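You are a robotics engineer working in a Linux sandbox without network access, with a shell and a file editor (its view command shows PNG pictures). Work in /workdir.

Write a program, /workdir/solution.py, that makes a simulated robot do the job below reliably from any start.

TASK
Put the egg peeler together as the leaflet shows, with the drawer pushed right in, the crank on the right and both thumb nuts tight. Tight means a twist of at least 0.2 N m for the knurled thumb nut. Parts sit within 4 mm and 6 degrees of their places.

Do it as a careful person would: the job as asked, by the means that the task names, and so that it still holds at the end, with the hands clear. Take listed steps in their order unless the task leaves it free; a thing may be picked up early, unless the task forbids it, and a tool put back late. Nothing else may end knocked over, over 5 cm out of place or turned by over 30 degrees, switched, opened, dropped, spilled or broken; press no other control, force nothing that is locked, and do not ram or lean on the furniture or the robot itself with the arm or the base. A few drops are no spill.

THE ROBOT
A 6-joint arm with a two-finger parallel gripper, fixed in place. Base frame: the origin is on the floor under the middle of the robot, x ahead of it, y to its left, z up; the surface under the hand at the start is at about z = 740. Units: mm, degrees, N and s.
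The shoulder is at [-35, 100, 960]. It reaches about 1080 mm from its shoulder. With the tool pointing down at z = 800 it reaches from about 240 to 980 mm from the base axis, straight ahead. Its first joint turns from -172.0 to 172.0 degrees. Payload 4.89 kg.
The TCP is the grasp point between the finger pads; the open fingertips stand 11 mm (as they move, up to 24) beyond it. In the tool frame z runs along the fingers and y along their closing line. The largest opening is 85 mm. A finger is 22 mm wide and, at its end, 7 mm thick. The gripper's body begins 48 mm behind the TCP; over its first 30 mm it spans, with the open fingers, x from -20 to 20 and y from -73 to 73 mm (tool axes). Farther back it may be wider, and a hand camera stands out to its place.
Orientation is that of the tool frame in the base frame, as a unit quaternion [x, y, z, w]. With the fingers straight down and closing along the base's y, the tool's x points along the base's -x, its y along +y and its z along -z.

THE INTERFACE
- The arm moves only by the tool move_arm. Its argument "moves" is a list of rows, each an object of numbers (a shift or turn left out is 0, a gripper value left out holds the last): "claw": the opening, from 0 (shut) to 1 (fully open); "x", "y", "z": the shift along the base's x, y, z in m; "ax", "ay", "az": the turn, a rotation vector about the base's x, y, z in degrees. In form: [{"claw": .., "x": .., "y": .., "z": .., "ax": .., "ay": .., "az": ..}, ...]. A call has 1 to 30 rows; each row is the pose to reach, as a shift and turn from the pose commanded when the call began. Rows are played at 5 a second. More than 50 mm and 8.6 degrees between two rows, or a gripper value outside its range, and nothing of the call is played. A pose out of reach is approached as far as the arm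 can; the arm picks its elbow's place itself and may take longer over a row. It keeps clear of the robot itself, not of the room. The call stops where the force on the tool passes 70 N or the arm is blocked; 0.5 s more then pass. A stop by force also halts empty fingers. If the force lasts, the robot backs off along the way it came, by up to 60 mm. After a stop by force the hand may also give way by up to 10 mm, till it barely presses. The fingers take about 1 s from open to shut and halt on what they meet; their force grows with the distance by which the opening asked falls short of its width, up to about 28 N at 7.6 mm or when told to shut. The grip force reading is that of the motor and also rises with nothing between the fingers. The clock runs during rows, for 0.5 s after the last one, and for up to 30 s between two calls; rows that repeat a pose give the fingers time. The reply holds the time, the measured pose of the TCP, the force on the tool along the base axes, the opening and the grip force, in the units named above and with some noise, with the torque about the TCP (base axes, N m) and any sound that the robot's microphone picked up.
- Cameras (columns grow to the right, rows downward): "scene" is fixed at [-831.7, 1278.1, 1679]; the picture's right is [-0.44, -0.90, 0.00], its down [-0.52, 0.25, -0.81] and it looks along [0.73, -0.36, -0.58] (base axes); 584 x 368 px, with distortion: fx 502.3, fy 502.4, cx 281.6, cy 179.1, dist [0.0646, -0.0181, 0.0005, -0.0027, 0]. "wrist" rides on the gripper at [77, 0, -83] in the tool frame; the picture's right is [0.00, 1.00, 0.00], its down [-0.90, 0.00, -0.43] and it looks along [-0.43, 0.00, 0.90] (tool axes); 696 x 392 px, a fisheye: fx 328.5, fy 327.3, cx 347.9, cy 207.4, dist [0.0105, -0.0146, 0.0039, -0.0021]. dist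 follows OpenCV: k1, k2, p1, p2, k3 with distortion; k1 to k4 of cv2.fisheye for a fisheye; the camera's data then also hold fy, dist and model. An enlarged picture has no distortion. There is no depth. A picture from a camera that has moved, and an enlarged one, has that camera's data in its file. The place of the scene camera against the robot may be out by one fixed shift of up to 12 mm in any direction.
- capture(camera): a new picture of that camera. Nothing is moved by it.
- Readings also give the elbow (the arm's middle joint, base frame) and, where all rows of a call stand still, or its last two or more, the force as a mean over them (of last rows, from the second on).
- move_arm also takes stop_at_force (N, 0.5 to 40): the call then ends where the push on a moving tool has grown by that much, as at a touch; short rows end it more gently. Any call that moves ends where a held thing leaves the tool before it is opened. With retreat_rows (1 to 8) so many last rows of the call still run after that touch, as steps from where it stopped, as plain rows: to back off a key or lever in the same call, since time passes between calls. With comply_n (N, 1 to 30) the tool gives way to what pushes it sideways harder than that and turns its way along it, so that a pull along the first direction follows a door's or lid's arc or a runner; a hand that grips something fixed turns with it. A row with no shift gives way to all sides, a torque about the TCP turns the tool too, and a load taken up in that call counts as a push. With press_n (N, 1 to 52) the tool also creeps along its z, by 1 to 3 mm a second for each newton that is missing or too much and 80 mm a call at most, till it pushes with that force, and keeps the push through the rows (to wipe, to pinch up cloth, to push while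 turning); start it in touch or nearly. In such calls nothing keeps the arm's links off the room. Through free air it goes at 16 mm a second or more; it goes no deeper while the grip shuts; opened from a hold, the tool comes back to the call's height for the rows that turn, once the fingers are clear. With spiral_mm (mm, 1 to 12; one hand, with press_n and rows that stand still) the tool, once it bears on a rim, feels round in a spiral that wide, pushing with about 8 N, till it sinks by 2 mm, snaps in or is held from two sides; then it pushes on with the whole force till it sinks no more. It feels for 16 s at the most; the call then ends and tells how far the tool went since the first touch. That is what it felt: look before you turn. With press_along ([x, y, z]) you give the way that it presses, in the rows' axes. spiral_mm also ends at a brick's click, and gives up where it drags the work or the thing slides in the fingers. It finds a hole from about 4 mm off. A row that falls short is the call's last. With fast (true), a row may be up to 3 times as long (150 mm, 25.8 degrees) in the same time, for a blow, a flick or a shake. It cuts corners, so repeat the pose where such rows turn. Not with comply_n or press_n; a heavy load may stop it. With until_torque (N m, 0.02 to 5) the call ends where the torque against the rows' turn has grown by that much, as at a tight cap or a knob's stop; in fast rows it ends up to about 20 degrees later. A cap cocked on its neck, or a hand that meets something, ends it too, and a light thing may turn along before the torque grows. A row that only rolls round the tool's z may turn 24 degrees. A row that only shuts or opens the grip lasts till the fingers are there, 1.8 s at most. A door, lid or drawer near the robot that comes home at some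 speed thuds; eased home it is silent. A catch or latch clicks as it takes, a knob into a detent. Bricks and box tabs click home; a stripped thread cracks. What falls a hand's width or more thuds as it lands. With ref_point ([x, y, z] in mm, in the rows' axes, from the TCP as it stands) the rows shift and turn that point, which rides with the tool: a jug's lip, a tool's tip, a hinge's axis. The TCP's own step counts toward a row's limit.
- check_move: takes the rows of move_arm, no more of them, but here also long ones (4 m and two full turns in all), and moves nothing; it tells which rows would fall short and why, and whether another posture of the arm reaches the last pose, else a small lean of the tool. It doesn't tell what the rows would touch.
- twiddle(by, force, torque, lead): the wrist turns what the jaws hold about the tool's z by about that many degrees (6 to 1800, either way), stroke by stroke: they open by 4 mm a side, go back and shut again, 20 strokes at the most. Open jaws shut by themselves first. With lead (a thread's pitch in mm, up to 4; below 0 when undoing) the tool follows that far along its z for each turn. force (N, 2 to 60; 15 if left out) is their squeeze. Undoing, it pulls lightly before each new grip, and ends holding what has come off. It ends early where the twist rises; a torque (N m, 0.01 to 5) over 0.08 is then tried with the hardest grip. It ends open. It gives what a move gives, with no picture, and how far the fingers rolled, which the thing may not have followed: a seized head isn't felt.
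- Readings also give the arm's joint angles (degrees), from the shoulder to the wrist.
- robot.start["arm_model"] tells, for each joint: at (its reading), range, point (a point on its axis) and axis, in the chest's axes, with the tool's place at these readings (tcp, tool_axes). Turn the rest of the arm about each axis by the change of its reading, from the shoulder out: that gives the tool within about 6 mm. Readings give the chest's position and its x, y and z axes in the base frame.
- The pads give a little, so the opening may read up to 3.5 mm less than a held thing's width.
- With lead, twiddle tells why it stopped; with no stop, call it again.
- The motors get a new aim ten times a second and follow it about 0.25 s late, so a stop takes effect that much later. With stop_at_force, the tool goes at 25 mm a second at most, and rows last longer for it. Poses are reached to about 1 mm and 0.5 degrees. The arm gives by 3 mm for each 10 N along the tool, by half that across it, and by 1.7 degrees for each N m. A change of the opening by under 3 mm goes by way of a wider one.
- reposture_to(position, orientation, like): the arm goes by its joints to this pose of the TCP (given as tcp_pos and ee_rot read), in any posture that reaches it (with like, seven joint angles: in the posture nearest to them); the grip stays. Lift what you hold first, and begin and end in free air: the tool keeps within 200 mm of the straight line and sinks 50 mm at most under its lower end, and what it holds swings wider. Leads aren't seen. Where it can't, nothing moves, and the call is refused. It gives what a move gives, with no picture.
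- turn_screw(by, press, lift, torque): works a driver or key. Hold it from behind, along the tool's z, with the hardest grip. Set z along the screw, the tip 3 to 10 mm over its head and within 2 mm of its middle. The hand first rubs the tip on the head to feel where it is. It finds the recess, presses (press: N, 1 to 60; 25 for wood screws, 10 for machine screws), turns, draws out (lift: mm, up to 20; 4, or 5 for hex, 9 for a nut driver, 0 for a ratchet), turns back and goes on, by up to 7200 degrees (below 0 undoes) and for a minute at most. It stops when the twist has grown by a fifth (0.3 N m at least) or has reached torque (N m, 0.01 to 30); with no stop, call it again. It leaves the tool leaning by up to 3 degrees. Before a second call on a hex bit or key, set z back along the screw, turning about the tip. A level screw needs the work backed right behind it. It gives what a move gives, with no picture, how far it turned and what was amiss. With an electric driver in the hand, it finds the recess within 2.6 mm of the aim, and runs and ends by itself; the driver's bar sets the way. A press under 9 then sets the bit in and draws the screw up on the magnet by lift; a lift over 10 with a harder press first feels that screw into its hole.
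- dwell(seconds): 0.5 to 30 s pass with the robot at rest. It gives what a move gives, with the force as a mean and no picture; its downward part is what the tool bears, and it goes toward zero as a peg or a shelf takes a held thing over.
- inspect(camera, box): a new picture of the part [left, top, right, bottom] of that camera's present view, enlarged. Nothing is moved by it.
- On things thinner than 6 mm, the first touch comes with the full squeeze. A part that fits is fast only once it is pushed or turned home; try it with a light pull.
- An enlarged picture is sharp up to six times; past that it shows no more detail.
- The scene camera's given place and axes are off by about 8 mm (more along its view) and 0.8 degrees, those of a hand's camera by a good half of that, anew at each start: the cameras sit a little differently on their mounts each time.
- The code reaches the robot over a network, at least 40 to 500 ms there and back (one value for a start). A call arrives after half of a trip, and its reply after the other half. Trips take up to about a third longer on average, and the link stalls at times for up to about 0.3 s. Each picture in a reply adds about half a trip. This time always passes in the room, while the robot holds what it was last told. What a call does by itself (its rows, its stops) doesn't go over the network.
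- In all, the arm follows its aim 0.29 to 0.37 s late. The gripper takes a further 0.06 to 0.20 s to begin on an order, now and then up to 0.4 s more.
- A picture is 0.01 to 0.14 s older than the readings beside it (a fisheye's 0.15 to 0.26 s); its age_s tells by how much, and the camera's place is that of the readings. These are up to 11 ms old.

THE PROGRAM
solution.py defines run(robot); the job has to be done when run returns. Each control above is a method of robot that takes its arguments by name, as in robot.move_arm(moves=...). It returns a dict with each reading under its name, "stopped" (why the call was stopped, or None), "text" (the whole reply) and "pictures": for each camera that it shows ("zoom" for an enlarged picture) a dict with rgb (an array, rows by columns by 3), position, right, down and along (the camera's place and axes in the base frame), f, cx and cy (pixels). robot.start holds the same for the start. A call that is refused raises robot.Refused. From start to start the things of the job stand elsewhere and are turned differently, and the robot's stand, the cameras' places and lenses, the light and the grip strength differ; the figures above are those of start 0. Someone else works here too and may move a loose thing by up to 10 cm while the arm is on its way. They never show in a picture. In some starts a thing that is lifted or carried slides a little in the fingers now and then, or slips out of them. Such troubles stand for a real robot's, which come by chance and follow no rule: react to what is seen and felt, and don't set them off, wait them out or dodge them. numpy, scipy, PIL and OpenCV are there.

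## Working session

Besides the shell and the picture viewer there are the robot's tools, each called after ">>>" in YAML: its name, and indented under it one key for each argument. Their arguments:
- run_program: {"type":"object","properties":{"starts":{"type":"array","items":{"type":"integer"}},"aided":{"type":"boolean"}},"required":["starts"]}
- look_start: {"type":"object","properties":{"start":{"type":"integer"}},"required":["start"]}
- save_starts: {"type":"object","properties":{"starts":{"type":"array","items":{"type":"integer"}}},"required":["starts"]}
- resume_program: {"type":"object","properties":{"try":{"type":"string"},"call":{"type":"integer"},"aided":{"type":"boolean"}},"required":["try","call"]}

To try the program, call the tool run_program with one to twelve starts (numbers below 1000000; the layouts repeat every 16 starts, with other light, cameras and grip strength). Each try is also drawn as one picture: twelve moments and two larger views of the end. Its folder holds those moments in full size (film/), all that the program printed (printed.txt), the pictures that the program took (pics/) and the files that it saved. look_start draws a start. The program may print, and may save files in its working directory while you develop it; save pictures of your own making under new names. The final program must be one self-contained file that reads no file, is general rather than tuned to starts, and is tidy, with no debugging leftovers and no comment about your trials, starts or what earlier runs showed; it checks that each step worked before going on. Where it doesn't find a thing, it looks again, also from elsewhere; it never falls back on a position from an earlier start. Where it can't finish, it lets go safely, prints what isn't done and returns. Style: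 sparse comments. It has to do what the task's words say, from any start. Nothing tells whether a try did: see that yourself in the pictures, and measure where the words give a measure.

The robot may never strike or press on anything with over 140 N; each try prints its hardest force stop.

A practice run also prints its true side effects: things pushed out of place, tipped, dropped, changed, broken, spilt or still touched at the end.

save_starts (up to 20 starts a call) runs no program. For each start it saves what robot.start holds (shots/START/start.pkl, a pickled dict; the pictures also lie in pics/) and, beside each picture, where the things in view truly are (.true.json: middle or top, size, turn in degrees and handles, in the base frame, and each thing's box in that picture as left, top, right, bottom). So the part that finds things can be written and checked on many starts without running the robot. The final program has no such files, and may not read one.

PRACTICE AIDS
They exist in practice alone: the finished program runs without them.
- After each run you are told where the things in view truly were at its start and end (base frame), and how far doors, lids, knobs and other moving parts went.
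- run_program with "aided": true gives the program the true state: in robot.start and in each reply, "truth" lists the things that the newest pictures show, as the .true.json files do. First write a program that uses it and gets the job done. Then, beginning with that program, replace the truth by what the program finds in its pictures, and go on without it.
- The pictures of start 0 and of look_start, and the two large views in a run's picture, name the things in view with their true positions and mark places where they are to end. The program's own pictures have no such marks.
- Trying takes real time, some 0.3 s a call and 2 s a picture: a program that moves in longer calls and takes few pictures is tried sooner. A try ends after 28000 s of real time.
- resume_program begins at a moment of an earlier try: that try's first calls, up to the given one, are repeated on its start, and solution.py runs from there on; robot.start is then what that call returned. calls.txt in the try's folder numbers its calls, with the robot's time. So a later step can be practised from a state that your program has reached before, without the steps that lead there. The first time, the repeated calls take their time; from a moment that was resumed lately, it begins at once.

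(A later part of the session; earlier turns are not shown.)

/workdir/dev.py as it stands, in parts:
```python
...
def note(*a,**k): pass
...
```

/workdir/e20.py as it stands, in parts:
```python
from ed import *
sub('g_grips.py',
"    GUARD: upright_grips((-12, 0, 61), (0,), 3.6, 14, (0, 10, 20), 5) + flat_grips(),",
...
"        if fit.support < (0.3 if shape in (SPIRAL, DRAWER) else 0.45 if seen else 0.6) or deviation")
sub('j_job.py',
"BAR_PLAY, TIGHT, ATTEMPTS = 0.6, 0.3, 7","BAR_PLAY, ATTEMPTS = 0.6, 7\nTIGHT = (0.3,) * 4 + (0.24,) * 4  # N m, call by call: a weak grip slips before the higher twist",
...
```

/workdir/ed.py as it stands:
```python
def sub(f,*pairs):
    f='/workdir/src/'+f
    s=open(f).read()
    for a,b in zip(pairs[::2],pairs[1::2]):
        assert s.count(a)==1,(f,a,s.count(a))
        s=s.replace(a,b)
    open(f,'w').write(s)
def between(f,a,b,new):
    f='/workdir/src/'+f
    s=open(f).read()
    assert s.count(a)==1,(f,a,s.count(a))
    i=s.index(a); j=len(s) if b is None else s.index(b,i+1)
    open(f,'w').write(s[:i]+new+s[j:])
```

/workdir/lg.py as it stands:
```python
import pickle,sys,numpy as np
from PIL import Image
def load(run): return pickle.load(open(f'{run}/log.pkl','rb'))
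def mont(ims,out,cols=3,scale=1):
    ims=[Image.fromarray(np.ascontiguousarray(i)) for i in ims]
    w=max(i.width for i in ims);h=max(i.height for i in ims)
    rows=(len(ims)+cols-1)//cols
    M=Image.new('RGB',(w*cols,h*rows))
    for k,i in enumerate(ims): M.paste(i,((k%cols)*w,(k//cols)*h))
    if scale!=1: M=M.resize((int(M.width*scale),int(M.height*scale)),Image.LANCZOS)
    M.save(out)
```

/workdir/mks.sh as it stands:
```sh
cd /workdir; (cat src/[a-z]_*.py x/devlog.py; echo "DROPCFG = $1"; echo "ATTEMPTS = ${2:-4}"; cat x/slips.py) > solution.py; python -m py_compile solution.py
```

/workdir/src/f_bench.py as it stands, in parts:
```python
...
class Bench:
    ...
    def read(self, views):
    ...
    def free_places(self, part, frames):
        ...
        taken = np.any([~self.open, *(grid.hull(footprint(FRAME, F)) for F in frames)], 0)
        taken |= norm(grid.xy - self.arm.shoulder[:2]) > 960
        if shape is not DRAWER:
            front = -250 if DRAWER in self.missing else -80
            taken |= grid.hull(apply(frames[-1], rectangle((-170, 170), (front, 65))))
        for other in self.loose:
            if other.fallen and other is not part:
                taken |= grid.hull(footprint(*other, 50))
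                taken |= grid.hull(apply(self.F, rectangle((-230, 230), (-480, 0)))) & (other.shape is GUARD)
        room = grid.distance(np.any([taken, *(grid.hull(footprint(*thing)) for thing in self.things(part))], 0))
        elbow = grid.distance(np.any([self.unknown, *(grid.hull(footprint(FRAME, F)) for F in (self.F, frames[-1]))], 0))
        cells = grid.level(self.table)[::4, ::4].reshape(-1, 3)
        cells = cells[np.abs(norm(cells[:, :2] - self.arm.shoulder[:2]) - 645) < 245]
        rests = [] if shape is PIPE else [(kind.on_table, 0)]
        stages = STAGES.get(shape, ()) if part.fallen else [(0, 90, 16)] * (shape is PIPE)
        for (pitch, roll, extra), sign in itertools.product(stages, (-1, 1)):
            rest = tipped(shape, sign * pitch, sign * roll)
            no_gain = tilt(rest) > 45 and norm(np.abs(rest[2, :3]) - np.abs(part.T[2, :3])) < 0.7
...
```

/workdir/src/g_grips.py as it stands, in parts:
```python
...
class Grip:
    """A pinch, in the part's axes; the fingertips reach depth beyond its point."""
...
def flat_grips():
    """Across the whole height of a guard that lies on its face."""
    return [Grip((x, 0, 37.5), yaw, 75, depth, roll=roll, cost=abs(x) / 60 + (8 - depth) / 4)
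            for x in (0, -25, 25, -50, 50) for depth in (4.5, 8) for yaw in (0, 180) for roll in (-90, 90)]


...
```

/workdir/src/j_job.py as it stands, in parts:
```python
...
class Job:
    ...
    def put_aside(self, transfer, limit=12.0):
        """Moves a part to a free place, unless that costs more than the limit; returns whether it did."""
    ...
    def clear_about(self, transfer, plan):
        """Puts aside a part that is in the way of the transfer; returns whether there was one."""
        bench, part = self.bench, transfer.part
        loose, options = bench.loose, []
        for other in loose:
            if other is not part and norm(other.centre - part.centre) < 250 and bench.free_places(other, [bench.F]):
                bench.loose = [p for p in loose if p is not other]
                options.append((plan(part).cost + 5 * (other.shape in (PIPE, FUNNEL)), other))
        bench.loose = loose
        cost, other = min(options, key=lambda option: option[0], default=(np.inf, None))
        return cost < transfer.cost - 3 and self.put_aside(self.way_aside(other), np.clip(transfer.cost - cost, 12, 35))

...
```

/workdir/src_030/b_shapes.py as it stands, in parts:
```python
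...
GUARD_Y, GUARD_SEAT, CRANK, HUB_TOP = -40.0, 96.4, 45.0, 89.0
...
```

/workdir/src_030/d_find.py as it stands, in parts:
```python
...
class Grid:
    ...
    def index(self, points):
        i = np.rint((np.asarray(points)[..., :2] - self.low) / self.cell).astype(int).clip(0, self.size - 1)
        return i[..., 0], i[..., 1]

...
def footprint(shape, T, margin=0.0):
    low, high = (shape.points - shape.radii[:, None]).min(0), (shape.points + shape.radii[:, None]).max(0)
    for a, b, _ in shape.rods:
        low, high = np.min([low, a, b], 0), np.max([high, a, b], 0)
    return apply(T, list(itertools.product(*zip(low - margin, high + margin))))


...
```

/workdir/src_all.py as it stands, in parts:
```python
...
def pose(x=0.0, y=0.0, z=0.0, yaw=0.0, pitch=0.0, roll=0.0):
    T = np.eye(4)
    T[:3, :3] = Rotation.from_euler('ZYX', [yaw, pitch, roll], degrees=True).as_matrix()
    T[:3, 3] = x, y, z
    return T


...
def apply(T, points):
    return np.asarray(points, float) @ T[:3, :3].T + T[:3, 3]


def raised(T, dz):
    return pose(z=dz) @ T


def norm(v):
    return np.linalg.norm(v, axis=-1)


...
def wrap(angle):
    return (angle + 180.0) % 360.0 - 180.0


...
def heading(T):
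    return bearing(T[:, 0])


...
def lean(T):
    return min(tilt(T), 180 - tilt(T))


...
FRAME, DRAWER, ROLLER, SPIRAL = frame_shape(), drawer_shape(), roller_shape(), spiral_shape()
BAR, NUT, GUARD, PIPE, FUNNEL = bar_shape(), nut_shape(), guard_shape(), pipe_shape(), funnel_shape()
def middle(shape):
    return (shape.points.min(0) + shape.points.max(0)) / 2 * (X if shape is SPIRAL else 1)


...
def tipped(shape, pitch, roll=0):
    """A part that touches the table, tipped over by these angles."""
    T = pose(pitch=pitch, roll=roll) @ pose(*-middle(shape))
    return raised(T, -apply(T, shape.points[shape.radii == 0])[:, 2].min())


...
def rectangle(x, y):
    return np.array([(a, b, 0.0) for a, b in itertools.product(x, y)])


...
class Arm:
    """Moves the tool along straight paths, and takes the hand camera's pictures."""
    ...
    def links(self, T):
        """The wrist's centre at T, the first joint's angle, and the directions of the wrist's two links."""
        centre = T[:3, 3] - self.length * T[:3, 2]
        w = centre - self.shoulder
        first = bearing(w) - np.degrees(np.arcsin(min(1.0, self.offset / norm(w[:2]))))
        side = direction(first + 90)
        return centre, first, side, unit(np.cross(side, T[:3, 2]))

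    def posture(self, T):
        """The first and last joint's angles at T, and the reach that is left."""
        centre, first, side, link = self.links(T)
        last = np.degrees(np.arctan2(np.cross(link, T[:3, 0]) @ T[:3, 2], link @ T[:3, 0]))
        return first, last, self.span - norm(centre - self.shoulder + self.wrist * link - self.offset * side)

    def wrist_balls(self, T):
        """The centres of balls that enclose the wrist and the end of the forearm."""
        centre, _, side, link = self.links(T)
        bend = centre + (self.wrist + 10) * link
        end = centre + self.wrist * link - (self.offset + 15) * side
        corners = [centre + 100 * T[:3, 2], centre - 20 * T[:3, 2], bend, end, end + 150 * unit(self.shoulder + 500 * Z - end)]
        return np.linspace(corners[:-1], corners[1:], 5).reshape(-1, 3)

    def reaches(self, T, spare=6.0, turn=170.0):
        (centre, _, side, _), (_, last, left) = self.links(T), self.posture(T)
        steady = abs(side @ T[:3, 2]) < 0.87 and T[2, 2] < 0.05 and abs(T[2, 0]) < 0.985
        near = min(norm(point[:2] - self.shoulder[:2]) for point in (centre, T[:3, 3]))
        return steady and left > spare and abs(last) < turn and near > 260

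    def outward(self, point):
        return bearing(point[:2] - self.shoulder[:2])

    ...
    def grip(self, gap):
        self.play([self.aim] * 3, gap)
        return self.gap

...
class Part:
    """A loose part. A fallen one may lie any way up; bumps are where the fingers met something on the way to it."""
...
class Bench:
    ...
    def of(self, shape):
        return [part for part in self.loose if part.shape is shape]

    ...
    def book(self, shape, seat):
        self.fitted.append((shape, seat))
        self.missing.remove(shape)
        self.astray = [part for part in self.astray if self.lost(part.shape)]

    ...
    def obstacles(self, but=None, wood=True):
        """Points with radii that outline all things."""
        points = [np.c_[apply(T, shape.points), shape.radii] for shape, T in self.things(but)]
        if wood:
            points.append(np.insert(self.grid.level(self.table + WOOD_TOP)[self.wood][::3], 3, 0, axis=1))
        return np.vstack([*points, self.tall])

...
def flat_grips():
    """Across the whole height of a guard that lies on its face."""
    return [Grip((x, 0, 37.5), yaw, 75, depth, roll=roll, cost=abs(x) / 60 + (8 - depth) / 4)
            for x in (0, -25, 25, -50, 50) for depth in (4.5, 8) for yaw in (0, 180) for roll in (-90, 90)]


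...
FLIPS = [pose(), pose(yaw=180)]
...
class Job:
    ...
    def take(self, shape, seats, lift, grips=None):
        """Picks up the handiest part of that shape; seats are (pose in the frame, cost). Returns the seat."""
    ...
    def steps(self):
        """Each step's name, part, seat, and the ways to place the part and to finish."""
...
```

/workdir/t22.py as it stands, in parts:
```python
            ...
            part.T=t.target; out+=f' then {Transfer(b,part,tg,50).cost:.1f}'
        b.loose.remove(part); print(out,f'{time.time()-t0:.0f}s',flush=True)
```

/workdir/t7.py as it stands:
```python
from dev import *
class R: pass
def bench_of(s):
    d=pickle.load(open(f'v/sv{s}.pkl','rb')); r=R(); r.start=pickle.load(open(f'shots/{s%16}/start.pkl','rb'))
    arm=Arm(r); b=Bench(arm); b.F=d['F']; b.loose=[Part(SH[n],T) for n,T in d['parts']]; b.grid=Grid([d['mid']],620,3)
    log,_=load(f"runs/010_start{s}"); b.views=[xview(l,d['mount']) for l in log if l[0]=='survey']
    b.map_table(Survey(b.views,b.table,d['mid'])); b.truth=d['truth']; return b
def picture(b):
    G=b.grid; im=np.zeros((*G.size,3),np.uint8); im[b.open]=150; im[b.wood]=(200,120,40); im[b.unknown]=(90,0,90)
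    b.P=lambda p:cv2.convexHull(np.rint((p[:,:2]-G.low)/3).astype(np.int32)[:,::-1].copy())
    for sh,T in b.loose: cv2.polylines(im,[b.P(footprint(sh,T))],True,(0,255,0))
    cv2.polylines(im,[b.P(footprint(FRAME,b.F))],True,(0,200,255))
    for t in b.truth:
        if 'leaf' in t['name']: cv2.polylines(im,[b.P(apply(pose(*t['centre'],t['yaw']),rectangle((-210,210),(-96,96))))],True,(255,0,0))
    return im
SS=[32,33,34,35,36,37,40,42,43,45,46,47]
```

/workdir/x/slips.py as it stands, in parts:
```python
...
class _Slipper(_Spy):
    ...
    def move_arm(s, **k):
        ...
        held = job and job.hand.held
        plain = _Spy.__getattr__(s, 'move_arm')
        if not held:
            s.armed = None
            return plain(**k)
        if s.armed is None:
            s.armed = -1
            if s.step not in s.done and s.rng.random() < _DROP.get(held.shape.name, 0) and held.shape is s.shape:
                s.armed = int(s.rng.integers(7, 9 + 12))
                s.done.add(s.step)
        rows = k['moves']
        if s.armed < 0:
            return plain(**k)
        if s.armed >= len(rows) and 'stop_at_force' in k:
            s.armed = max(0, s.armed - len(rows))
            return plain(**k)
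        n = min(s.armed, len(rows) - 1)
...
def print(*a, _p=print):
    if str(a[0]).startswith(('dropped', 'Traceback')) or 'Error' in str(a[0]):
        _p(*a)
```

```bash
cd /workdir; sed -n 88,96p src/b_shapes.py; cat > t27.py <<'EOF'
from dev import *
class R: pass
seen={}
for d in sorted(glob.glob('runs/026_start*')+glob.glob('runs/030_start*')+glob.glob('runs/018_start*')+glob.glob('runs/017_start*')):
    s=int(d.split('start')[1])
    try: L=load(d)
    except Exception as e: continue
    F=[e['draw'][0][1] for e in L if e['name']=='frame']
    if len(F)<6: continue
    seen.setdefault(s%16,[]).append((d[5:],F[-1]))
pickle.dump(seen,open('v/finalF.pkl','wb'))
for k in sorted(seen):
    r=R(); r.start=pickle.load(open(f'shots/{k}/start.pkl','rb')); arm=Arm(r)
    for n,F in seen[k][-2:]:
        out=''
        for flip in FLIPS:
          best=[]
          for g in flat_grips()[:4]:
            T=F@pose(0,GUARD_Y,GUARD_SEAT+20,0,0,-5)@flip@g.T
            if T[2,2]<0.05:
                c,first,side,link=arm.links(T)
                best.append(f"[s{abs(side@T[:3,2]):.2f} left{arm.posture(T)[2]:.0f} last{arm.posture(T)[1]:.0f} low{arm.wrist_balls(T)[:,2].min()-43-740:.0f} {'OK' if arm.reaches(T,8,166) else '--'}]")
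          out+=' '.join(best)
          break
        print(k,n,f'r{norm(F[:2,3]-arm.shoulder[:2]):.0f} y-out {wrap(heading(F)+90-arm.outward(F[:3,3])):.0f}',out)
EOF
python t27.py
```

```text
WALL_TOP, WALL_IN, WALL_OUT, HALF_DEPTH, FLOOR = 125.0, 103.0, 120.9, 64.9, 8.0
FRONT_TOP, BACK_TOP, PANEL_IN, OPENING_TOP = 98.0, 100.0, 61.2, 48.3
POST_X, POST_Y, STUD_TOP, PIN_TOP = 112.0, 55.0, 155.0, 145.0
ROLLER_Y, ROLLER_SLOT, SPIRAL_Y, SPIRAL_SLOT, SLOT_HALF = 16.5, 81.4, 39.0, 108.2, 4.6
GUARD_Y, GUARD_SEAT, CRANK, HUB_TOP = -40.0, 96.4, 45.0, 89.0


0 018_start80 r815 y-out -38 [s0.67 left212 last94 low23 OK] [s0.67 left212 last-86 low23 OK]
0 026_start112 r809 y-out -37 [s0.66 left220 last94 low23 OK] [s0.66 left220 last-86 low23 OK]
1 017_start81 r819 y-out 45 [s0.97 left198 last71 low28 --] [s0.97 left198 last-109 low28 --]
1 030_start129 r816 y-out 46 [s0.97 left201 last71 low29 --] [s0.97 left201 last-109 low29 --]
2 017_start82 r799 y-out -42 [s0.74 left210 last96 low23 OK] [s0.74 left210 last-84 low23 OK]
2 026_start114 r799 y-out -43 [s0.74 left210 last96 low24 OK] [s0.74 left210 last-84 low24 OK]
3 017_start83 r805 y-out -10 [s0.00 left300 last90 low23 OK] [s0.00 left300 last-90 low23 OK]
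3 026_start115 r805 y-out -10 [s0.01 left298 last90 low22 OK] [s0.01 left298 last-90 low22 OK]
4 017_start84 r799 y-out 11 [s0.52 left305 last87 low22 OK] [s0.52 left305 last-93 low22 OK]
4 026_start116 r800 y-out 10 [s0.52 left304 last87 low22 OK] [s0.52 left304 last-93 low22 OK]
5 018_start85 r821 y-out -1 [s0.22 left290 last89 low23 OK] [s0.22 left290 last-91 low23 OK]
5 030_start117 r820 y-out -0 [s0.24 left291 last89 low23 OK] [s0.24 left291 last-91 low23 OK]
6 018_start86 r777 y-out -69 [s0.98 left136 last115 low33 --] [s0.98 left136 last-65 low33 --]
6 030_start118 r777 y-out -69 [s0.98 left136 last116 low33 --] [s0.98 left136 last-64 low33 --]
7 018_start87 r761 y-out -14 [s0.12 left335 last91 low22 OK] [s0.12 left335 last-89 low22 OK]
7 030_start119 r761 y-out -14 [s0.12 left335 last91 low23 OK] [s0.12 left335 last-89 low23 OK]
8 017_start88 r794 y-out -25 [s0.40 left277 last92 low22 OK] [s0.40 left277 last-88 low22 OK]
8 030_start120 r797 y-out -24 [s0.37 left277 last92 low23 OK] [s0.37 left277 last-88 low23 OK]
9 018_start89 r814 y-out -12 [s0.06 left288 last90 low23 OK] [s0.06 left288 last-90 low23 OK]
9 026_start121 r805 y-out -11 [s0.03 left298 last90 low23 OK] [s0.03 left298 last-90 low23 OK]
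10 018_start90 r838 y-out -38 [s0.66 left191 last94 low23 OK] [s0.66 left191 last-86 low23 OK]
10 030_start122 r837 y-out -30 [s0.52 left218 last93 low23 OK] [s0.52 left218 last-87 low23 OK]
11 017_start91 r823 y-out -18 [s0.22 left268 last91 low22 OK] [s0.22 left268 last-89 low22 OK]
11 030_start123 r823 y-out -17 [s0.20 left270 last91 low23 OK] [s0.20 left270 last-89 low23 OK]
12 030_start124 r786 y-out -28 [s0.47 left276 last93 low23 OK] [s0.47 left276 last-87 low23 OK]
14 026_start110 r750 y-out -26 [s0.42 left316 last92 low23 OK] [s0.42 left316 last-88 low23 OK]
15 026_start111 r715 y-out 81 [s0.91 left121 last-79 low124 --] [s0.91 left121 last101 low124 --]
```

```bash
cd /workdir; for r in 013_start22 015_start65 017_start85 017_start89 018_start89 018_start90 025_start109 026_start116 030_start119; do grep -h -B1 "STOPPED.*left the tool" runs/$r/log.txt | cut -c1-90 | tr '\n' '|'; echo " $r"; done; grep -A8 "left the tool" runs/017_start89/log.txt | grep -E "guard" | cut -c1-200 | head; sed -n '/def seek/,/^    def \|^class /p' src/d_find.py; grep -n "merit" src/*.py | head -20
```

```text
  38   97.2 lifted 24.70 [-0.04  0.03 -0.91] [0.05, -0.1, 0.0]|  39   99.3 STOPPED stopped in row 8: the held thing left the tool; the commanded pose is | 013_start22
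 131  335.7 lifted 30.20 [ 0.06 -0.06 -1.72] [ 0.03  0.   -0.03]| 132  337.9 STOPPED stopped in row 7: the held thing left the tool; the commanded pose is | 015_start65
 276  962.1 lifted 19.70 [-0.22 -0.39 -0.8 ] [-0.04 -0.02 -0.01]| 277  964.5 STOPPED stopped in row 8: the held thing left the tool; the commanded pose is | 017_start85
 192  434.8 SOUND thud| 192  434.8 STOPPED stopped in row 10: the held thing left the tool; the commanded pose is|--| 288  914.3 lifted 3.80 [-0.15  0.03 -0.5 ] [-0.01  0.    0.02]| 289  917.2 STOPPED stopped in row 12: the held thing left the tool; the commanded pose is| 017_start89
 122  290.1 lifted 30.00 [ 0.15 -0.14 -1.79] [ 0.02 -0.04 -0.03]| 123  292.6 STOPPED stopped in row 10: the held thing left the tool; the commanded pose is|--| 276  777.6 grip 24.40 24.60 36.20 [0.07 0.05 0.07]| 277  780.3 STOPPED stopped in row 9: the held thing left the tool; the commanded pose is | 018_start89
 292  824.7 SOUND thud| 292  824.7 STOPPED stopped in row 8: the held thing left the tool; the commanded pose is | 018_start90
 167 2521.9 SOUND thud| 167 2521.9 STOPPED stopped in row 7: the held thing left the tool; the commanded pose is |--| 286 2994.0 SOUND thud| 286 2994.0 STOPPED stopped in row 17: the held thing left the tool; the commanded pose is| 025_start109
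 231  675.7 lifted 24.00 [-0.08 -0.17 -0.33] [-0.02  0.02  0.  ]| 232  677.6 STOPPED stopped in row 7: the held thing left the tool; the commanded pose is | 026_start116
 257  882.2 lifted 4.10 [-0.29  0.09 -0.44] [ 0.01  0.01 -0.03]| 258  884.3 STOPPED stopped in row 7: the held thing left the tool; the commanded pose is | 030_start119
 219  478.9 loose [('water funnel', [452.5, 639.0, 739.5, -0.0]), ('spray pipe', [559.9, 477.6, 745.5, 42.3]), ('splash guard', [622.0, 409.3, 745.5, 42.3]), ('thumb nut', [353.1, 543.1, 739.5, -0.0])
 356 1048.0 STEP splash guard
 356 1048.0 TROUBLE no splash guard is to be seen
    def seek(self, kind, centre, radius, others, hints=()):
        """The best fit of a part that may have fallen within the radius."""
        shape = kind.shape
        grid = Grid([centre], radius + norm(shape.points - middle(shape)).max(), 3)
        allowed = ~np.any([grid.hull(footprint(*thing)) for thing in others], 0)
        guesses = [*hints, *(fit.T for fit in self.find(kind, grid, allowed, others, 1))]
        seeds = self.seeds(kind, grid, others)
        if len(seeds) and shape is not SPIRAL:
            rolls = {NUT: (0, 180), BAR: (0, 90)}.get(shape, (0,))
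            guesses += [rolled_over(shape, T, roll) for T in self.tumbles(kind, seeds) for roll in rolls]
        fits = [settle(shape, T, self.views, others) for T in guesses]
        for fit in fits:
            colour = self.share(apply(fit.T, kind.spots)[None], kind.colour).mean()
            fit.merit = (fit.support - 0.3) * (0.2 + 0.8 * colour) * fit.count / len(shape.points) / len(self.views)
            if any(other is shape and norm(apply(T - fit.T, middle(shape))) < 14 for other, T in others):
                fit.merit = -1.0
        self.fits = fits  #dev
        return max(fits, key=lambda fit: fit.merit)

    def bare(self, grid):
src/c_vision.py:113:        merit = peak * self.strength[:, 1:-1] * g[:, 1:-1] ** 0.3 / (1 + (steps / spread[:, None]) ** 2)
src/c_vision.py:114:        rows, best = np.arange(self.count), merit.argmax(1)
src/d_find.py:176:        """Fits of that sort of part, the likeliest first, each with its merit."""
src/d_find.py:187:            fit.merit = fit.support * (0.4 + 0.6 * self.share(apply(fit.T, kind.spots)[None], kind.colour).mean())
src/d_find.py:189:        return sorted(found, key=lambda fit: -fit.merit)
src/d_find.py:197:                if left and fit.merit > kind.least and allowed[grid.index(fit.T[:3, 3])]:
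src/d_find.py:228:        def merit(R, centres):
src/d_find.py:239:            best = merit(R, centres)
src/d_find.py:243:                score = merit(turned, shifted)
src/d_find.py:266:            fit.merit = (fit.support - 0.3) * (0.2 + 0.8 * colour) * fit.count / len(shape.points) / len(self.views)
src/d_find.py:268:                fit.merit = -1.0
src/d_find.py:270:        return max(fits, key=lambda fit: fit.merit)
src/f_bench.py:176:            if 300 < norm(place[:2] - self.arm.shoulder[:2]) < 1200 and all(fit.merit < 0.14 for fit in fits):
src/f_bench.py:178:                note('seek wide', shape.name, fits[-1], fits[-1].merit, apply(fits[-1].T, middle(shape)), lean(fits[-1].T))  #dev
src/f_bench.py:179:        hints = [(fit.T, 80) for fit in sorted(fits, key=lambda fit: -fit.merit)[:2] if fit.merit > 0.06]
src/f_bench.py:189:        shape, merit, best = part.shape, 0.13, None
src/f_bench.py:199:            note('seek close', shape.name, fit, fit.merit, apply(fit.T, middle(shape)), fit.T[:3, 2], view=views[0], draw=[(shape, fit.T)])  #dev
src/f_bench.py:201:            if fit.merit > merit:
src/f_bench.py:202:                merit, best = fit.merit, fit.T
src/f_bench.py:203:            if merit > 0.26:
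```

```bash
cd /workdir; grep -n "class Survey" -A12 src/d_find.py; cat > e21.py <<'EOF'
from ed import *
sub('d_find.py',
"""            if any(other is shape and norm(apply(T - fit.T, middle(shape))) < 14 for other, T in others):
""","""            points = apply(fit.T, shape.points)
            afloat = points[:, 2].min() > self.table + 26 and allowed[grid.index(points)].all()
            if afloat or any(other is shape and norm(apply(T - fit.T, middle(shape))) < 14 for other, T in others):
""")
sub('g_grips.py',
"""    return [Grip((x, 0, 37.5), yaw, 75, depth, roll=roll, cost=abs(x) / 60 + (8 - depth) / 4)
            for x in (0, -25, 25, -50, 50) for depth in (4.5, 8) for yaw in (0, 180) for roll in (-90, 90)]""",
"""    return [Grip((x, 0, 37.5), yaw + swing, 75, depth - abs(swing) / 6, roll=roll, cost=cost + (8 - depth) / 4)
            for x, swing, cost in ((0, 0, 0), (25, 0, 0.4), (50, 0, 0.8), (0, 15, 2), (0, 25, 3), (25, 20, 3.5))
            for x, swing in {(a * x, b * swing) for a in (-1, 1) for b in (-1, 1)}
            for depth in (4.5, 8) for yaw in (0, 180) for roll in (-90, 90)]""")
EOF
python e21.py; cat > t28.py <<'EOF'
from t7 import *
import time
FF=pickle.load(open('v/finalF.pkl','rb'))
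rng=np.random.default_rng(int(sys.argv[1])); ss=[int(a) for a in sys.argv[2:]] or SS
class H:
    def __init__(s,b): s.b=b; s.out=''
    def pick(s,t): s.t=t; s.out+=f' pick {t.part.shape.name[:6]} c{t.cost:.1f} w{t.grip.width} lean{lean(t.source@t.grip.T):.0f};'
    def set_down(s,P): s.t.part.T=P
    def drag(s,part,shift): part.T=shift@part.T; s.out+=f' drag{norm(shift[:3,3]):.0f};'
for s in ss:
    if s%16 not in FF: continue
    b=bench_of(s); job=Job.__new__(Job); job.bench=b; job.arm=b.arm; job.check_on=lambda part:None
    b.F=FF[s%16][-1][1].copy(); b.F[2,3]=b.table
    for st in job.steps()[:8]: b.book(st[1],st[2])
    g0=b.of(GUARD)[0]; keep=[(p.shape,p.T) for p in b.loose if p.shape in (FUNNEL,PIPE)]
    for k in range(5):
        b.loose=[Part(*p) for p in keep]
        for _ in range(200):
            u=rng.uniform(0,1)**1.5; c=g0.centre*(1-u)+b.F[:3,3]*u+np.r_[rng.normal(0,35,2),0]; c[2]=b.table
            T=pose(*c,heading(g0.T)+u*wrap(heading(b.F)-heading(g0.T))+rng.normal(0,15))@tipped(GUARD,0,90)
            hull=b.grid.hull(footprint(GUARD,T))
            if (hull&b.wood).any(): T=raised(T,10)
            pts=b.obstacles(None,False); pts=pts[pts[:,2]<b.table+25]
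            if not hull[b.grid.index(pts)].any() and not (hull&b.grid.hull(footprint(FRAME,b.F))).any(): break
        b.loose.append(Part(GUARD,T,True)); job.hand=H(b); t0=time.time()
        starts = [(raised(pose(0,GUARD_Y,GUARD_SEAT), dz) @ pose(roll=-5), 0.1 * dz - 1.5) for dz in (18, 20, 22)]
        try:
            job.take(GUARD,[(T@f,c) for T,c in starts for f in FLIPS],80); t=job.hand.t; r=f'ok swing {90-abs(90-abs(heading(t.grip.pinch))):.0f}'
        except Trouble as e: r='FAIL'
        print(s,f'u{u:.2f} z{T[2,3]-b.table:.0f} r{norm(c[:2]-b.arm.shoulder[:2]):.0f}',job.hand.out,r,f'{time.time()-t0:.0f}s',flush=True)
EOF
(timeout 550 python t28.py 0 32 33 34 35 36 37 > v/o1.txt 2>&1 &  timeout 550 python t28.py 0 40 42 43 46 47 > v/o2.txt 2>&1; wait); cat v/o1.txt v/o2.txt
```

```text
99:class Survey:
100-    """Whole pictures of the table from several places."""
101-
102-    def __init__(self, views, table, middle):
103-        self.views, self.table, self.colours, self.clear = views, table, [], []
104-        for view in views:
105-            uv = np.stack(np.indices(view.rgb.shape[:2])[::-1], -1)
106-            far = view.on_level(uv[::4, ::4], table)
107-            hand = view.hidden(far.reshape(-1, 3)).reshape(far.shape[:2])
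108-            clear = view.inside(uv) & ~ndimage.binary_dilation(hand).repeat(4, 0).repeat(4, 1)[:len(uv), :uv.shape[1]]
109-            colours = tints(view.tones)
110-            seen = clear[::4, ::4]
111-            near = norm(far - middle)[seen]
32 u0.51 z12 r675  pick splash c5.3 w75 lean0; ok swing 0 1s
32 u0.40 z12 r590  pick splash c4.9 w75 lean0; ok swing 0 1s
32 u0.00 z12 r598  pick splash c4.9 w75 lean0; ok swing 0 1s
32 u0.48 z12 r631  drag22; pick splash c4.9 w75 lean0; ok swing 0 12s
32 u0.57 z12 r646  pick splash c4.9 w75 lean0; ok swing 0 1s
33 u0.05 z12 r656  pick spray  c22.6 w19.2 lean45; pick splash c9.2 w75 lean20; ok swing 20 21s
33 u0.34 z12 r682  pick spray  c22.6 w19.2 lean45; pick splash c9.2 w75 lean20; ok swing 20 29s
33 u0.43 z12 r751  pick spray  c22.6 w19.2 lean45; pick splash c9.6 w75 lean25; ok swing 25 28s
33 u0.02 z12 r681  pick spray  c22.6 w19.2 lean45; pick splash c9.2 w75 lean20; ok swing 20 23s
33 u0.82 z2 r739  drag22; pick spray  c22.6 w19.2 lean45; pick splash c13.2 w75 lean25; ok swing 25 48s
34 u0.30 z12 r606  pick spray  c21.0 w19.2 lean45; pick splash c5.8 w75 lean0; ok swing 0 29s
34 u0.22 z12 r565  pick spray  c20.9 w19.2 lean45; pick splash c4.9 w75 lean0; ok swing 0 21s
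34 u0.39 z12 r616  drag70; pick splash c4.9 w75 lean0; ok swing 0 24s
34 u0.29 z12 r575  pick spray  c21.0 w19.2 lean45; pick splash c4.9 w75 lean0; ok swing 0 22s
34 u0.41 z12 r595  pick splash c25.3 w75 lean0; ok swing 0 23s
35 u0.22 z12 r690  drag22; pick splash c5.2 w75 lean0; ok swing 0 4s
35 u0.06 z12 r735  drag22; pick splash c5.2 w75 lean0; ok swing 0 4s
35 u0.22 z12 r733  FAIL 2s
35 u0.01 z12 r691  pick splash c5.2 w75 lean0; ok swing 0 1s
35 u0.65 z12 r705  pick splash c4.9 w75 lean0; ok swing 0 1s
36 u0.38 z12 r657  drag130; drag22; pick splash c5.3 w75 lean0; ok swing 0 30s
36 u0.09 z12 r638  pick splash c6.1 w75 lean0; ok swing 0 3s
36 u0.02 z12 r640  pick splash c6.2 w75 lean0; ok swing 0 1s
36 u0.05 z12 r638  pick splash c6.2 w75 lean0; ok swing 0 2s
36 u0.50 z12 r628  pick water  c0.4 w52.6 lean0; pick splash c5.3 w75 lean0; ok swing 0 4s
37 u0.47 z12 r714  pick water  c1.1 w52.6 lean8; pick splash c7.4 w75 lean15; ok swing 15 6s
37 u0.03 z12 r640  pick spray  c22.6 w19.2 lean60; pick splash c5.8 w75 lean0; ok swing 0 11s
37 u0.18 z12 r641  pick spray  c22.6 w19.2 lean60; pick splash c5.8 w75 lean0; ok swing 0 10s
37 u0.27 z12 r628  pick spray  c22.6 w19.2 lean60; pick splash c5.8 w75 lean0; ok swing 0 9s
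37 u0.00 z12 r654  pick splash c4.9 w75 lean0; ok swing 0 0s
40 u0.40 z12 r562  pick spray  c20.9 w19.2 lean45; pick splash c5.5 w75 lean0; ok swing 0 18s
40 u0.00 z12 r569  pick splash c4.9 w75 lean0; ok swing 0 1s
40 u0.05 z12 r550  pick spray  c20.9 w19.2 lean45; pick splash c5.8 w75 lean0; ok swing 0 18s
40 u0.34 z12 r600  pick spray  c21.0 w19.2 lean45; pick water  c0.9 w52.6 lean0; pick splash c4.9 w75 lean0; ok swing 0 20s
40 u0.25 z12 r576  pick spray  c20.9 w19.2 lean45; pick splash c5.7 w75 lean0; ok swing 0 18s
42 u0.02 z12 r795  pick splash c4.9 w75 lean0; ok swing 0 1s
42 u0.30 z12 r750  pick splash c56.3 w75 lean0; ok swing 0 3s
42 u0.26 z12 r772  drag130; pick splash c5.3 w75 lean0; ok swing 0 7s
42 u0.22 z12 r701  FAIL 3s
42 u0.39 z12 r740  pick splash c30.8 w75 lean0; ok swing 0 4s
43 u0.29 z12 r665  pick spray  c22.7 w19.2 lean60; pick splash c4.9 w75 lean0; ok swing 0 6s
43 u0.48 z12 r726  drag22; pick splash c4.9 w75 lean0; ok swing 0 9s
43 u0.41 z12 r674  drag22; pick splash c4.9 w75 lean0; ok swing 0 5s
43 u0.22 z12 r688  pick splash c5.8 w75 lean0; ok swing 0 1s
43 u0.06 z12 r721  drag22; pick splash c4.9 w75 lean0; ok swing 0 4s
46 u0.22 z12 r608  pick spray  c21.2 w19.2 lean45; pick splash c5.8 w75 lean0; ok swing 0 26s
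46 u0.01 z12 r551  pick splash c4.9 w75 lean0; ok swing 0 1s
46 u0.65 z12 r621  pick splash c4.9 w75 lean0; ok swing 0 1s
46 u0.43 z12 r603  pick water  c0.6 w52.6 lean0; pick splash c4.9 w75 lean0; ok swing 0 4s
46 u0.45 z12 r590  pick splash c4.9 w75 lean0; ok swing 0 1s
47 u0.09 z12 r604  drag22; pick splash c7.4 w75 lean15; ok swing 15 15s
47 u0.02 z12 r647  pick spray  c21.8 w19.2 lean45; pick splash c8.3 w75 lean15; ok swing 15 23s
47 u0.62 z12 r691  pick splash c7.4 w75 lean15; ok swing 15 1s
47 u0.32 z12 r654  pick spray  c21.8 w19.2 lean45; drag70; pick splash c7.4 w75 lean15; ok swing 15 25s
47 u0.05 z12 r623  pick splash c28.4 w75 lean15; ok swing 15 17s
```

```bash
cd /workdir; sed -e "s/^class H:/def note(*a,**k):\n    if a[0] in ('aside','slide','take','clear'): job.hand.out+='\\\\n      '+' '.join(str(np.round(x,1)) if not isinstance(x,(str,bool)) else str(x) for x in a[:5])\nclass H:/" t28.py > t29.py; python - <<'EOF'
from ed import *
sub('j_job.py',"        return cost < transfer.cost - 3 and self.put_aside(","        note('clear', transfer.cost, cost, other.shape.name if other else '', len(options))  #dev\n        return cost < transfer.cost - 3 and self.put_aside(")
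EOF
(timeout 550 python t29.py 0 32 33 34 35 | tail -n +1 > v/o1.txt 2>&1 &  timeout 550 python t29.py 0 40 42 > v/o2.txt 2>&1; wait); awk '/^3[45]|^42/{p=1} /^3[23]|^40/{p=0} p' v/o1.txt v/o2.txt | cut -c1-150 | grep -v "^$" | head -90
```

```text
34 u0.30 z12 r606  pick spray  c21.0 w19.2 lean45; pick splash c5.8 w75 lean0; ok swing 0 20s
34 u0.22 z12 r565  pick spray  c20.9 w19.2 lean45; pick splash c4.9 w75 lean0; ok swing 0 19s
34 u0.39 z12 r616  drag70; pick splash c4.9 w75 lean0; ok swing 0 22s
34 u0.29 z12 r575  pick spray  c21.0 w19.2 lean45; pick splash c4.9 w75 lean0; ok swing 0 20s
34 u0.41 z12 r595  pick splash c25.3 w75 lean0; ok swing 0 20s
35 u0.22 z12 r690  drag22; pick splash c5.2 w75 lean0; ok swing 0 4s
35 u0.06 z12 r735  drag22; pick splash c5.2 w75 lean0; ok swing 0 4s
35 u0.22 z12 r733  FAIL 2s
35 u0.01 z12 r691  pick splash c5.2 w75 lean0; ok swing 0 1s
35 u0.65 z12 r705  pick splash c4.9 w75 lean0; ok swing 0 1s
42 u0.02 z12 r795  pick splash c4.9 w75 lean0; ok swing 0 0s
42 u0.30 z12 r750  pick splash c56.3 w75 lean0; ok swing 0 3s
42 u0.26 z12 r772  drag130; pick splash c5.3 w75 lean0; ok swing 0 7s
42 u0.22 z12 r701  FAIL 3s
42 u0.39 z12 r740  pick splash c30.8 w75 lean0; ok swing 0 4s
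```

```bash
cd /workdir; sed -i "s/^class H:/import dev; dev.note=note\nclass H:/" t29.py; (timeout 550 python t29.py 0 32 33 34 35 > v/o1.txt 2>&1 &  timeout 550 python t29.py 0 40 42 > v/o2.txt 2>&1; wait); awk '/^3[45]|^42/{p=1} /^3[23]|^40/{p=0} p' v/o1.txt v/o2.txt | cut -c1-150 | grep -v "^$" | tail -n +17 | head -70
```

```text
      take splash guard 4.9 0.0 [23.4 -0.   0. ] pick splash c4.9 w75 lean0; ok swing 0 20s
34 u0.41 z12 r595 
      clear 25.3 9.9 spray pipe 2
      aside spray pipe 21.0
      slide 25.3 25.1 1 [-21.9  -2.3   0. ]
      aside splash guard inf
      take splash guard 25.3 0.0 [ 5.9 -0.   0. ] pick splash c25.3 w75 lean0; ok swing 0 21s
35 u0.22 z12 r690 
      clear 35.0 inf  0
      slide 35.0 5.4 1 [ 16.3 -14.7   0. ] drag22;
      take splash guard 5.2 0.0 [48. -0.  0.] pick splash c5.2 w75 lean0; ok swing 0 4s
35 u0.06 z12 r735 
      clear 57.3 inf  0
      slide 57.3 5.4 1 [ 16.4 -14.7   0. ] drag22;
      take splash guard 5.2 0.0 [48.1 -0.   0. ] pick splash c5.2 w75 lean0; ok swing 0 4s
35 u0.22 z12 r733 
      clear 91.0 inf  0
      slide 91.0 inf 0 True
      aside splash guard inf
      take splash guard 91.0 0.0 [ 31.1 -15.   -0. ] FAIL 2s
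35 u0.01 z12 r691 
      take splash guard 5.2 0.0 [ 9.6 -0.   0. ] pick splash c5.2 w75 lean0; ok swing 0 1s
35 u0.65 z12 r705 
      take splash guard 4.9 0.0 [-6.3 -0.   0. ] pick splash c4.9 w75 lean0; ok swing 0 1s
42 u0.02 z12 r795 
      take splash guard 4.9 0.0 [24.8 -0.   0. ] pick splash c4.9 w75 lean0; ok swing 0 0s
42 u0.30 z12 r750 
      clear 56.3 61.3 water funnel 1
      slide 56.3 inf 0 True
      aside splash guard inf
      take splash guard 56.3 0.0 [-176.   -0.    0.] pick splash c56.3 w75 lean0; ok swing 0 3s
42 u0.26 z12 r772 
      clear 75.7 80.7 water funnel 1
      slide 75.7 6.6 3 [-127.5  -25.2    0. ] drag130;
      take splash guard 5.3 0.0 [11.2 -0.  -0. ] pick splash c5.3 w75 lean0; ok swing 0 7s
42 u0.22 z12 r701 
      clear 73.5 78.5 water funnel 1
      slide 73.5 74.1 1 [-18.5 -11.9   0. ]
      aside splash guard inf
      take splash guard 73.5 0.0 [32.7 -0.   0. ] FAIL 3s
42 u0.39 z12 r740 
      clear 30.8 35.8 water funnel 1
      slide 30.8 inf 0 True
      aside splash guard inf
      take splash guard 30.8 0.0 [-11.1  -0.    0. ] pick splash c30.8 w75 lean0; ok swing 0 4s
```

```bash
cd /workdir; cat > t30.py <<'EOF'
from t7 import *
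FF=pickle.load(open('v/finalF.pkl','rb')); ims=[]
for s in (35,42,33,34):
    b=bench_of(s); b.F=FF[s%16][-1][1].copy(); b.loose=[p for p in b.loose if p.shape in (FUNNEL,PIPE,GUARD)]
    im=picture(b); G=b.grid
    cv2.polylines(im,[b.P(apply(b.F, rectangle((-230, 230), (-480, 0))))],True,(255,0,255))
    r=norm(G.xy-b.arm.shoulder[:2]); im[(abs(r-890)<2)|(abs(r-400)<2)|(abs(r-960)<1.5)]=(255,255,0)
    ims.append(im)
mont(ims,'v/a.png',4,1)
EOF
python t30.py
```

```text
(no output)
```

View /workdir/v/a.png

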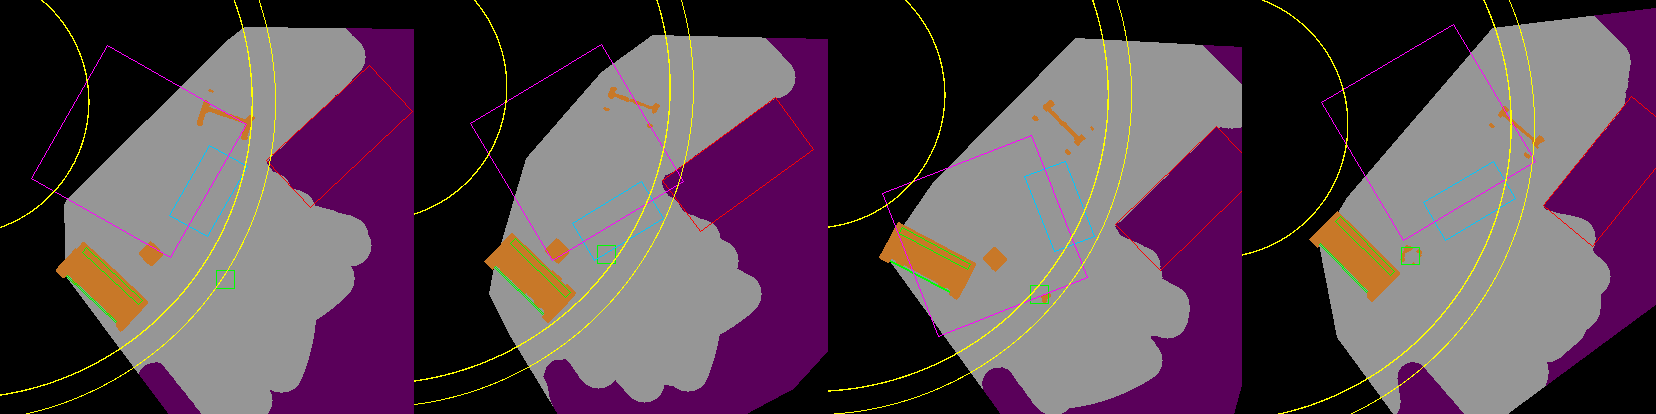

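```bash
cd /workdir; python - <<'EOF'
from ed import *
sub('f_bench.py',"""                taken |= grid.hull(apply(self.F, rectangle((-230, 230), (-480, 0)))) & (other.shape is GUARD)
""","""                if other.shape is GUARD and shape is not PIPE:
                    taken |= grid.hull(apply(self.F, rectangle((-230, 230), (-480, -150))))
""")
s=open('x/slips.py').read().replace("s.rng.integers(7, 9 + 12)","s.rng.integers(12, 24)"); open('x/slips.py','w').write(s)
EOF
(timeout 550 python t28.py 1 35 36 47 > v/o1.txt 2>&1 &  timeout 550 python t28.py 1 42 33 > v/o2.txt 2>&1; wait); cat v/o1.txt v/o2.txt; sh mks.sh "{'shell drawer':0.2,'rubber roller':0,'feed spiral':0.35,'bearing bar':0,'thumb nut':0.15,'splash guard':1,'spray pipe':0.2,'water funnel':0}" 5
```

```text
35 u0.17 z12 r711  pick spray  c20.8 w19.2 lean45; pick splash c5.8 w75 lean0; ok swing 0 21s
35 u0.41 z12 r725  pick splash c5.7 w75 lean0; ok swing 0 1s
35 u0.19 z12 r696  pick spray  c20.9 w19.2 lean45; pick splash c5.8 w75 lean0; ok swing 0 20s
35 u0.05 z12 r691  pick splash c6.6 w75 lean0; ok swing 0 1s
35 u0.38 z12 r685  pick splash c4.9 w75 lean0; ok swing 0 1s
36 u0.00 z12 r667  pick splash c5.7 w75 lean0; ok swing 0 1s
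36 u0.15 z12 r648  pick spray  c20.8 w19.2 lean45; pick splash c5.8 w75 lean0; ok swing 0 22s
36 u0.12 z12 r667  pick splash c6.1 w75 lean0; ok swing 0 1s
36 u0.02 z12 r681  pick splash c6.1 w75 lean0; ok swing 0 2s
36 u0.00 z12 r648  pick splash c26.6 w75 lean0; ok swing 0 17s
47 u0.50 z12 r613  pick splash c8.3 w75 lean15; ok swing 15 28s
47 u0.20 z12 r638  pick spray  c21.8 w19.2 lean45; pick splash c8.3 w75 lean15; ok swing 15 16s
47 u0.12 z12 r633  pick spray  c21.7 w19.2 lean45; pick splash c8.3 w75 lean15; ok swing 15 15s
47 u0.67 z2 r681  pick splash c10.3 w75 lean15; ok swing 15 12s
47 u0.68 z2 r665  pick splash c11.1 w75 lean15; ok swing 15 10s
42 u0.17 z12 r754  pick spray  c20.9 w19.2 lean45; pick splash c5.8 w75 lean0; ok swing 0 23s
42 u0.19 z12 r739  pick spray  c20.9 w19.2 lean45; pick splash c5.8 w75 lean0; ok swing 0 23s
42 u0.05 z12 r726  pick splash c5.8 w75 lean0; ok swing 0 1s
42 u0.06 z12 r804  pick spray  c20.9 w19.2 lean45; pick splash c5.8 w75 lean0; ok swing 0 23s
42 u0.38 z12 r730  drag70; pick splash c5.4 w75 lean0; ok swing 0 22s
33 u0.80 z2 r722  drag22; pick spray  c21.8 w19.2 lean45; pick splash c12.2 w75 lean20; ok swing 20 62s
33 u0.00 z12 r626  pick spray  c20.7 w19.2 lean45; pick splash c9.2 w75 lean20; ok swing 20 28s
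33 u0.12 z12 r615  pick spray  c20.7 w19.2 lean45; pick splash c9.6 w75 lean25; ok swing 25 22s
33 u0.02 z12 r644  pick spray  c20.7 w19.2 lean45; pick splash c9.2 w75 lean20; ok swing 20 21s
33 u0.00 z12 r646  pick spray  c21.1 w19.2 lean45; pick splash c9.6 w75 lean25; ok swing 25 19s
```

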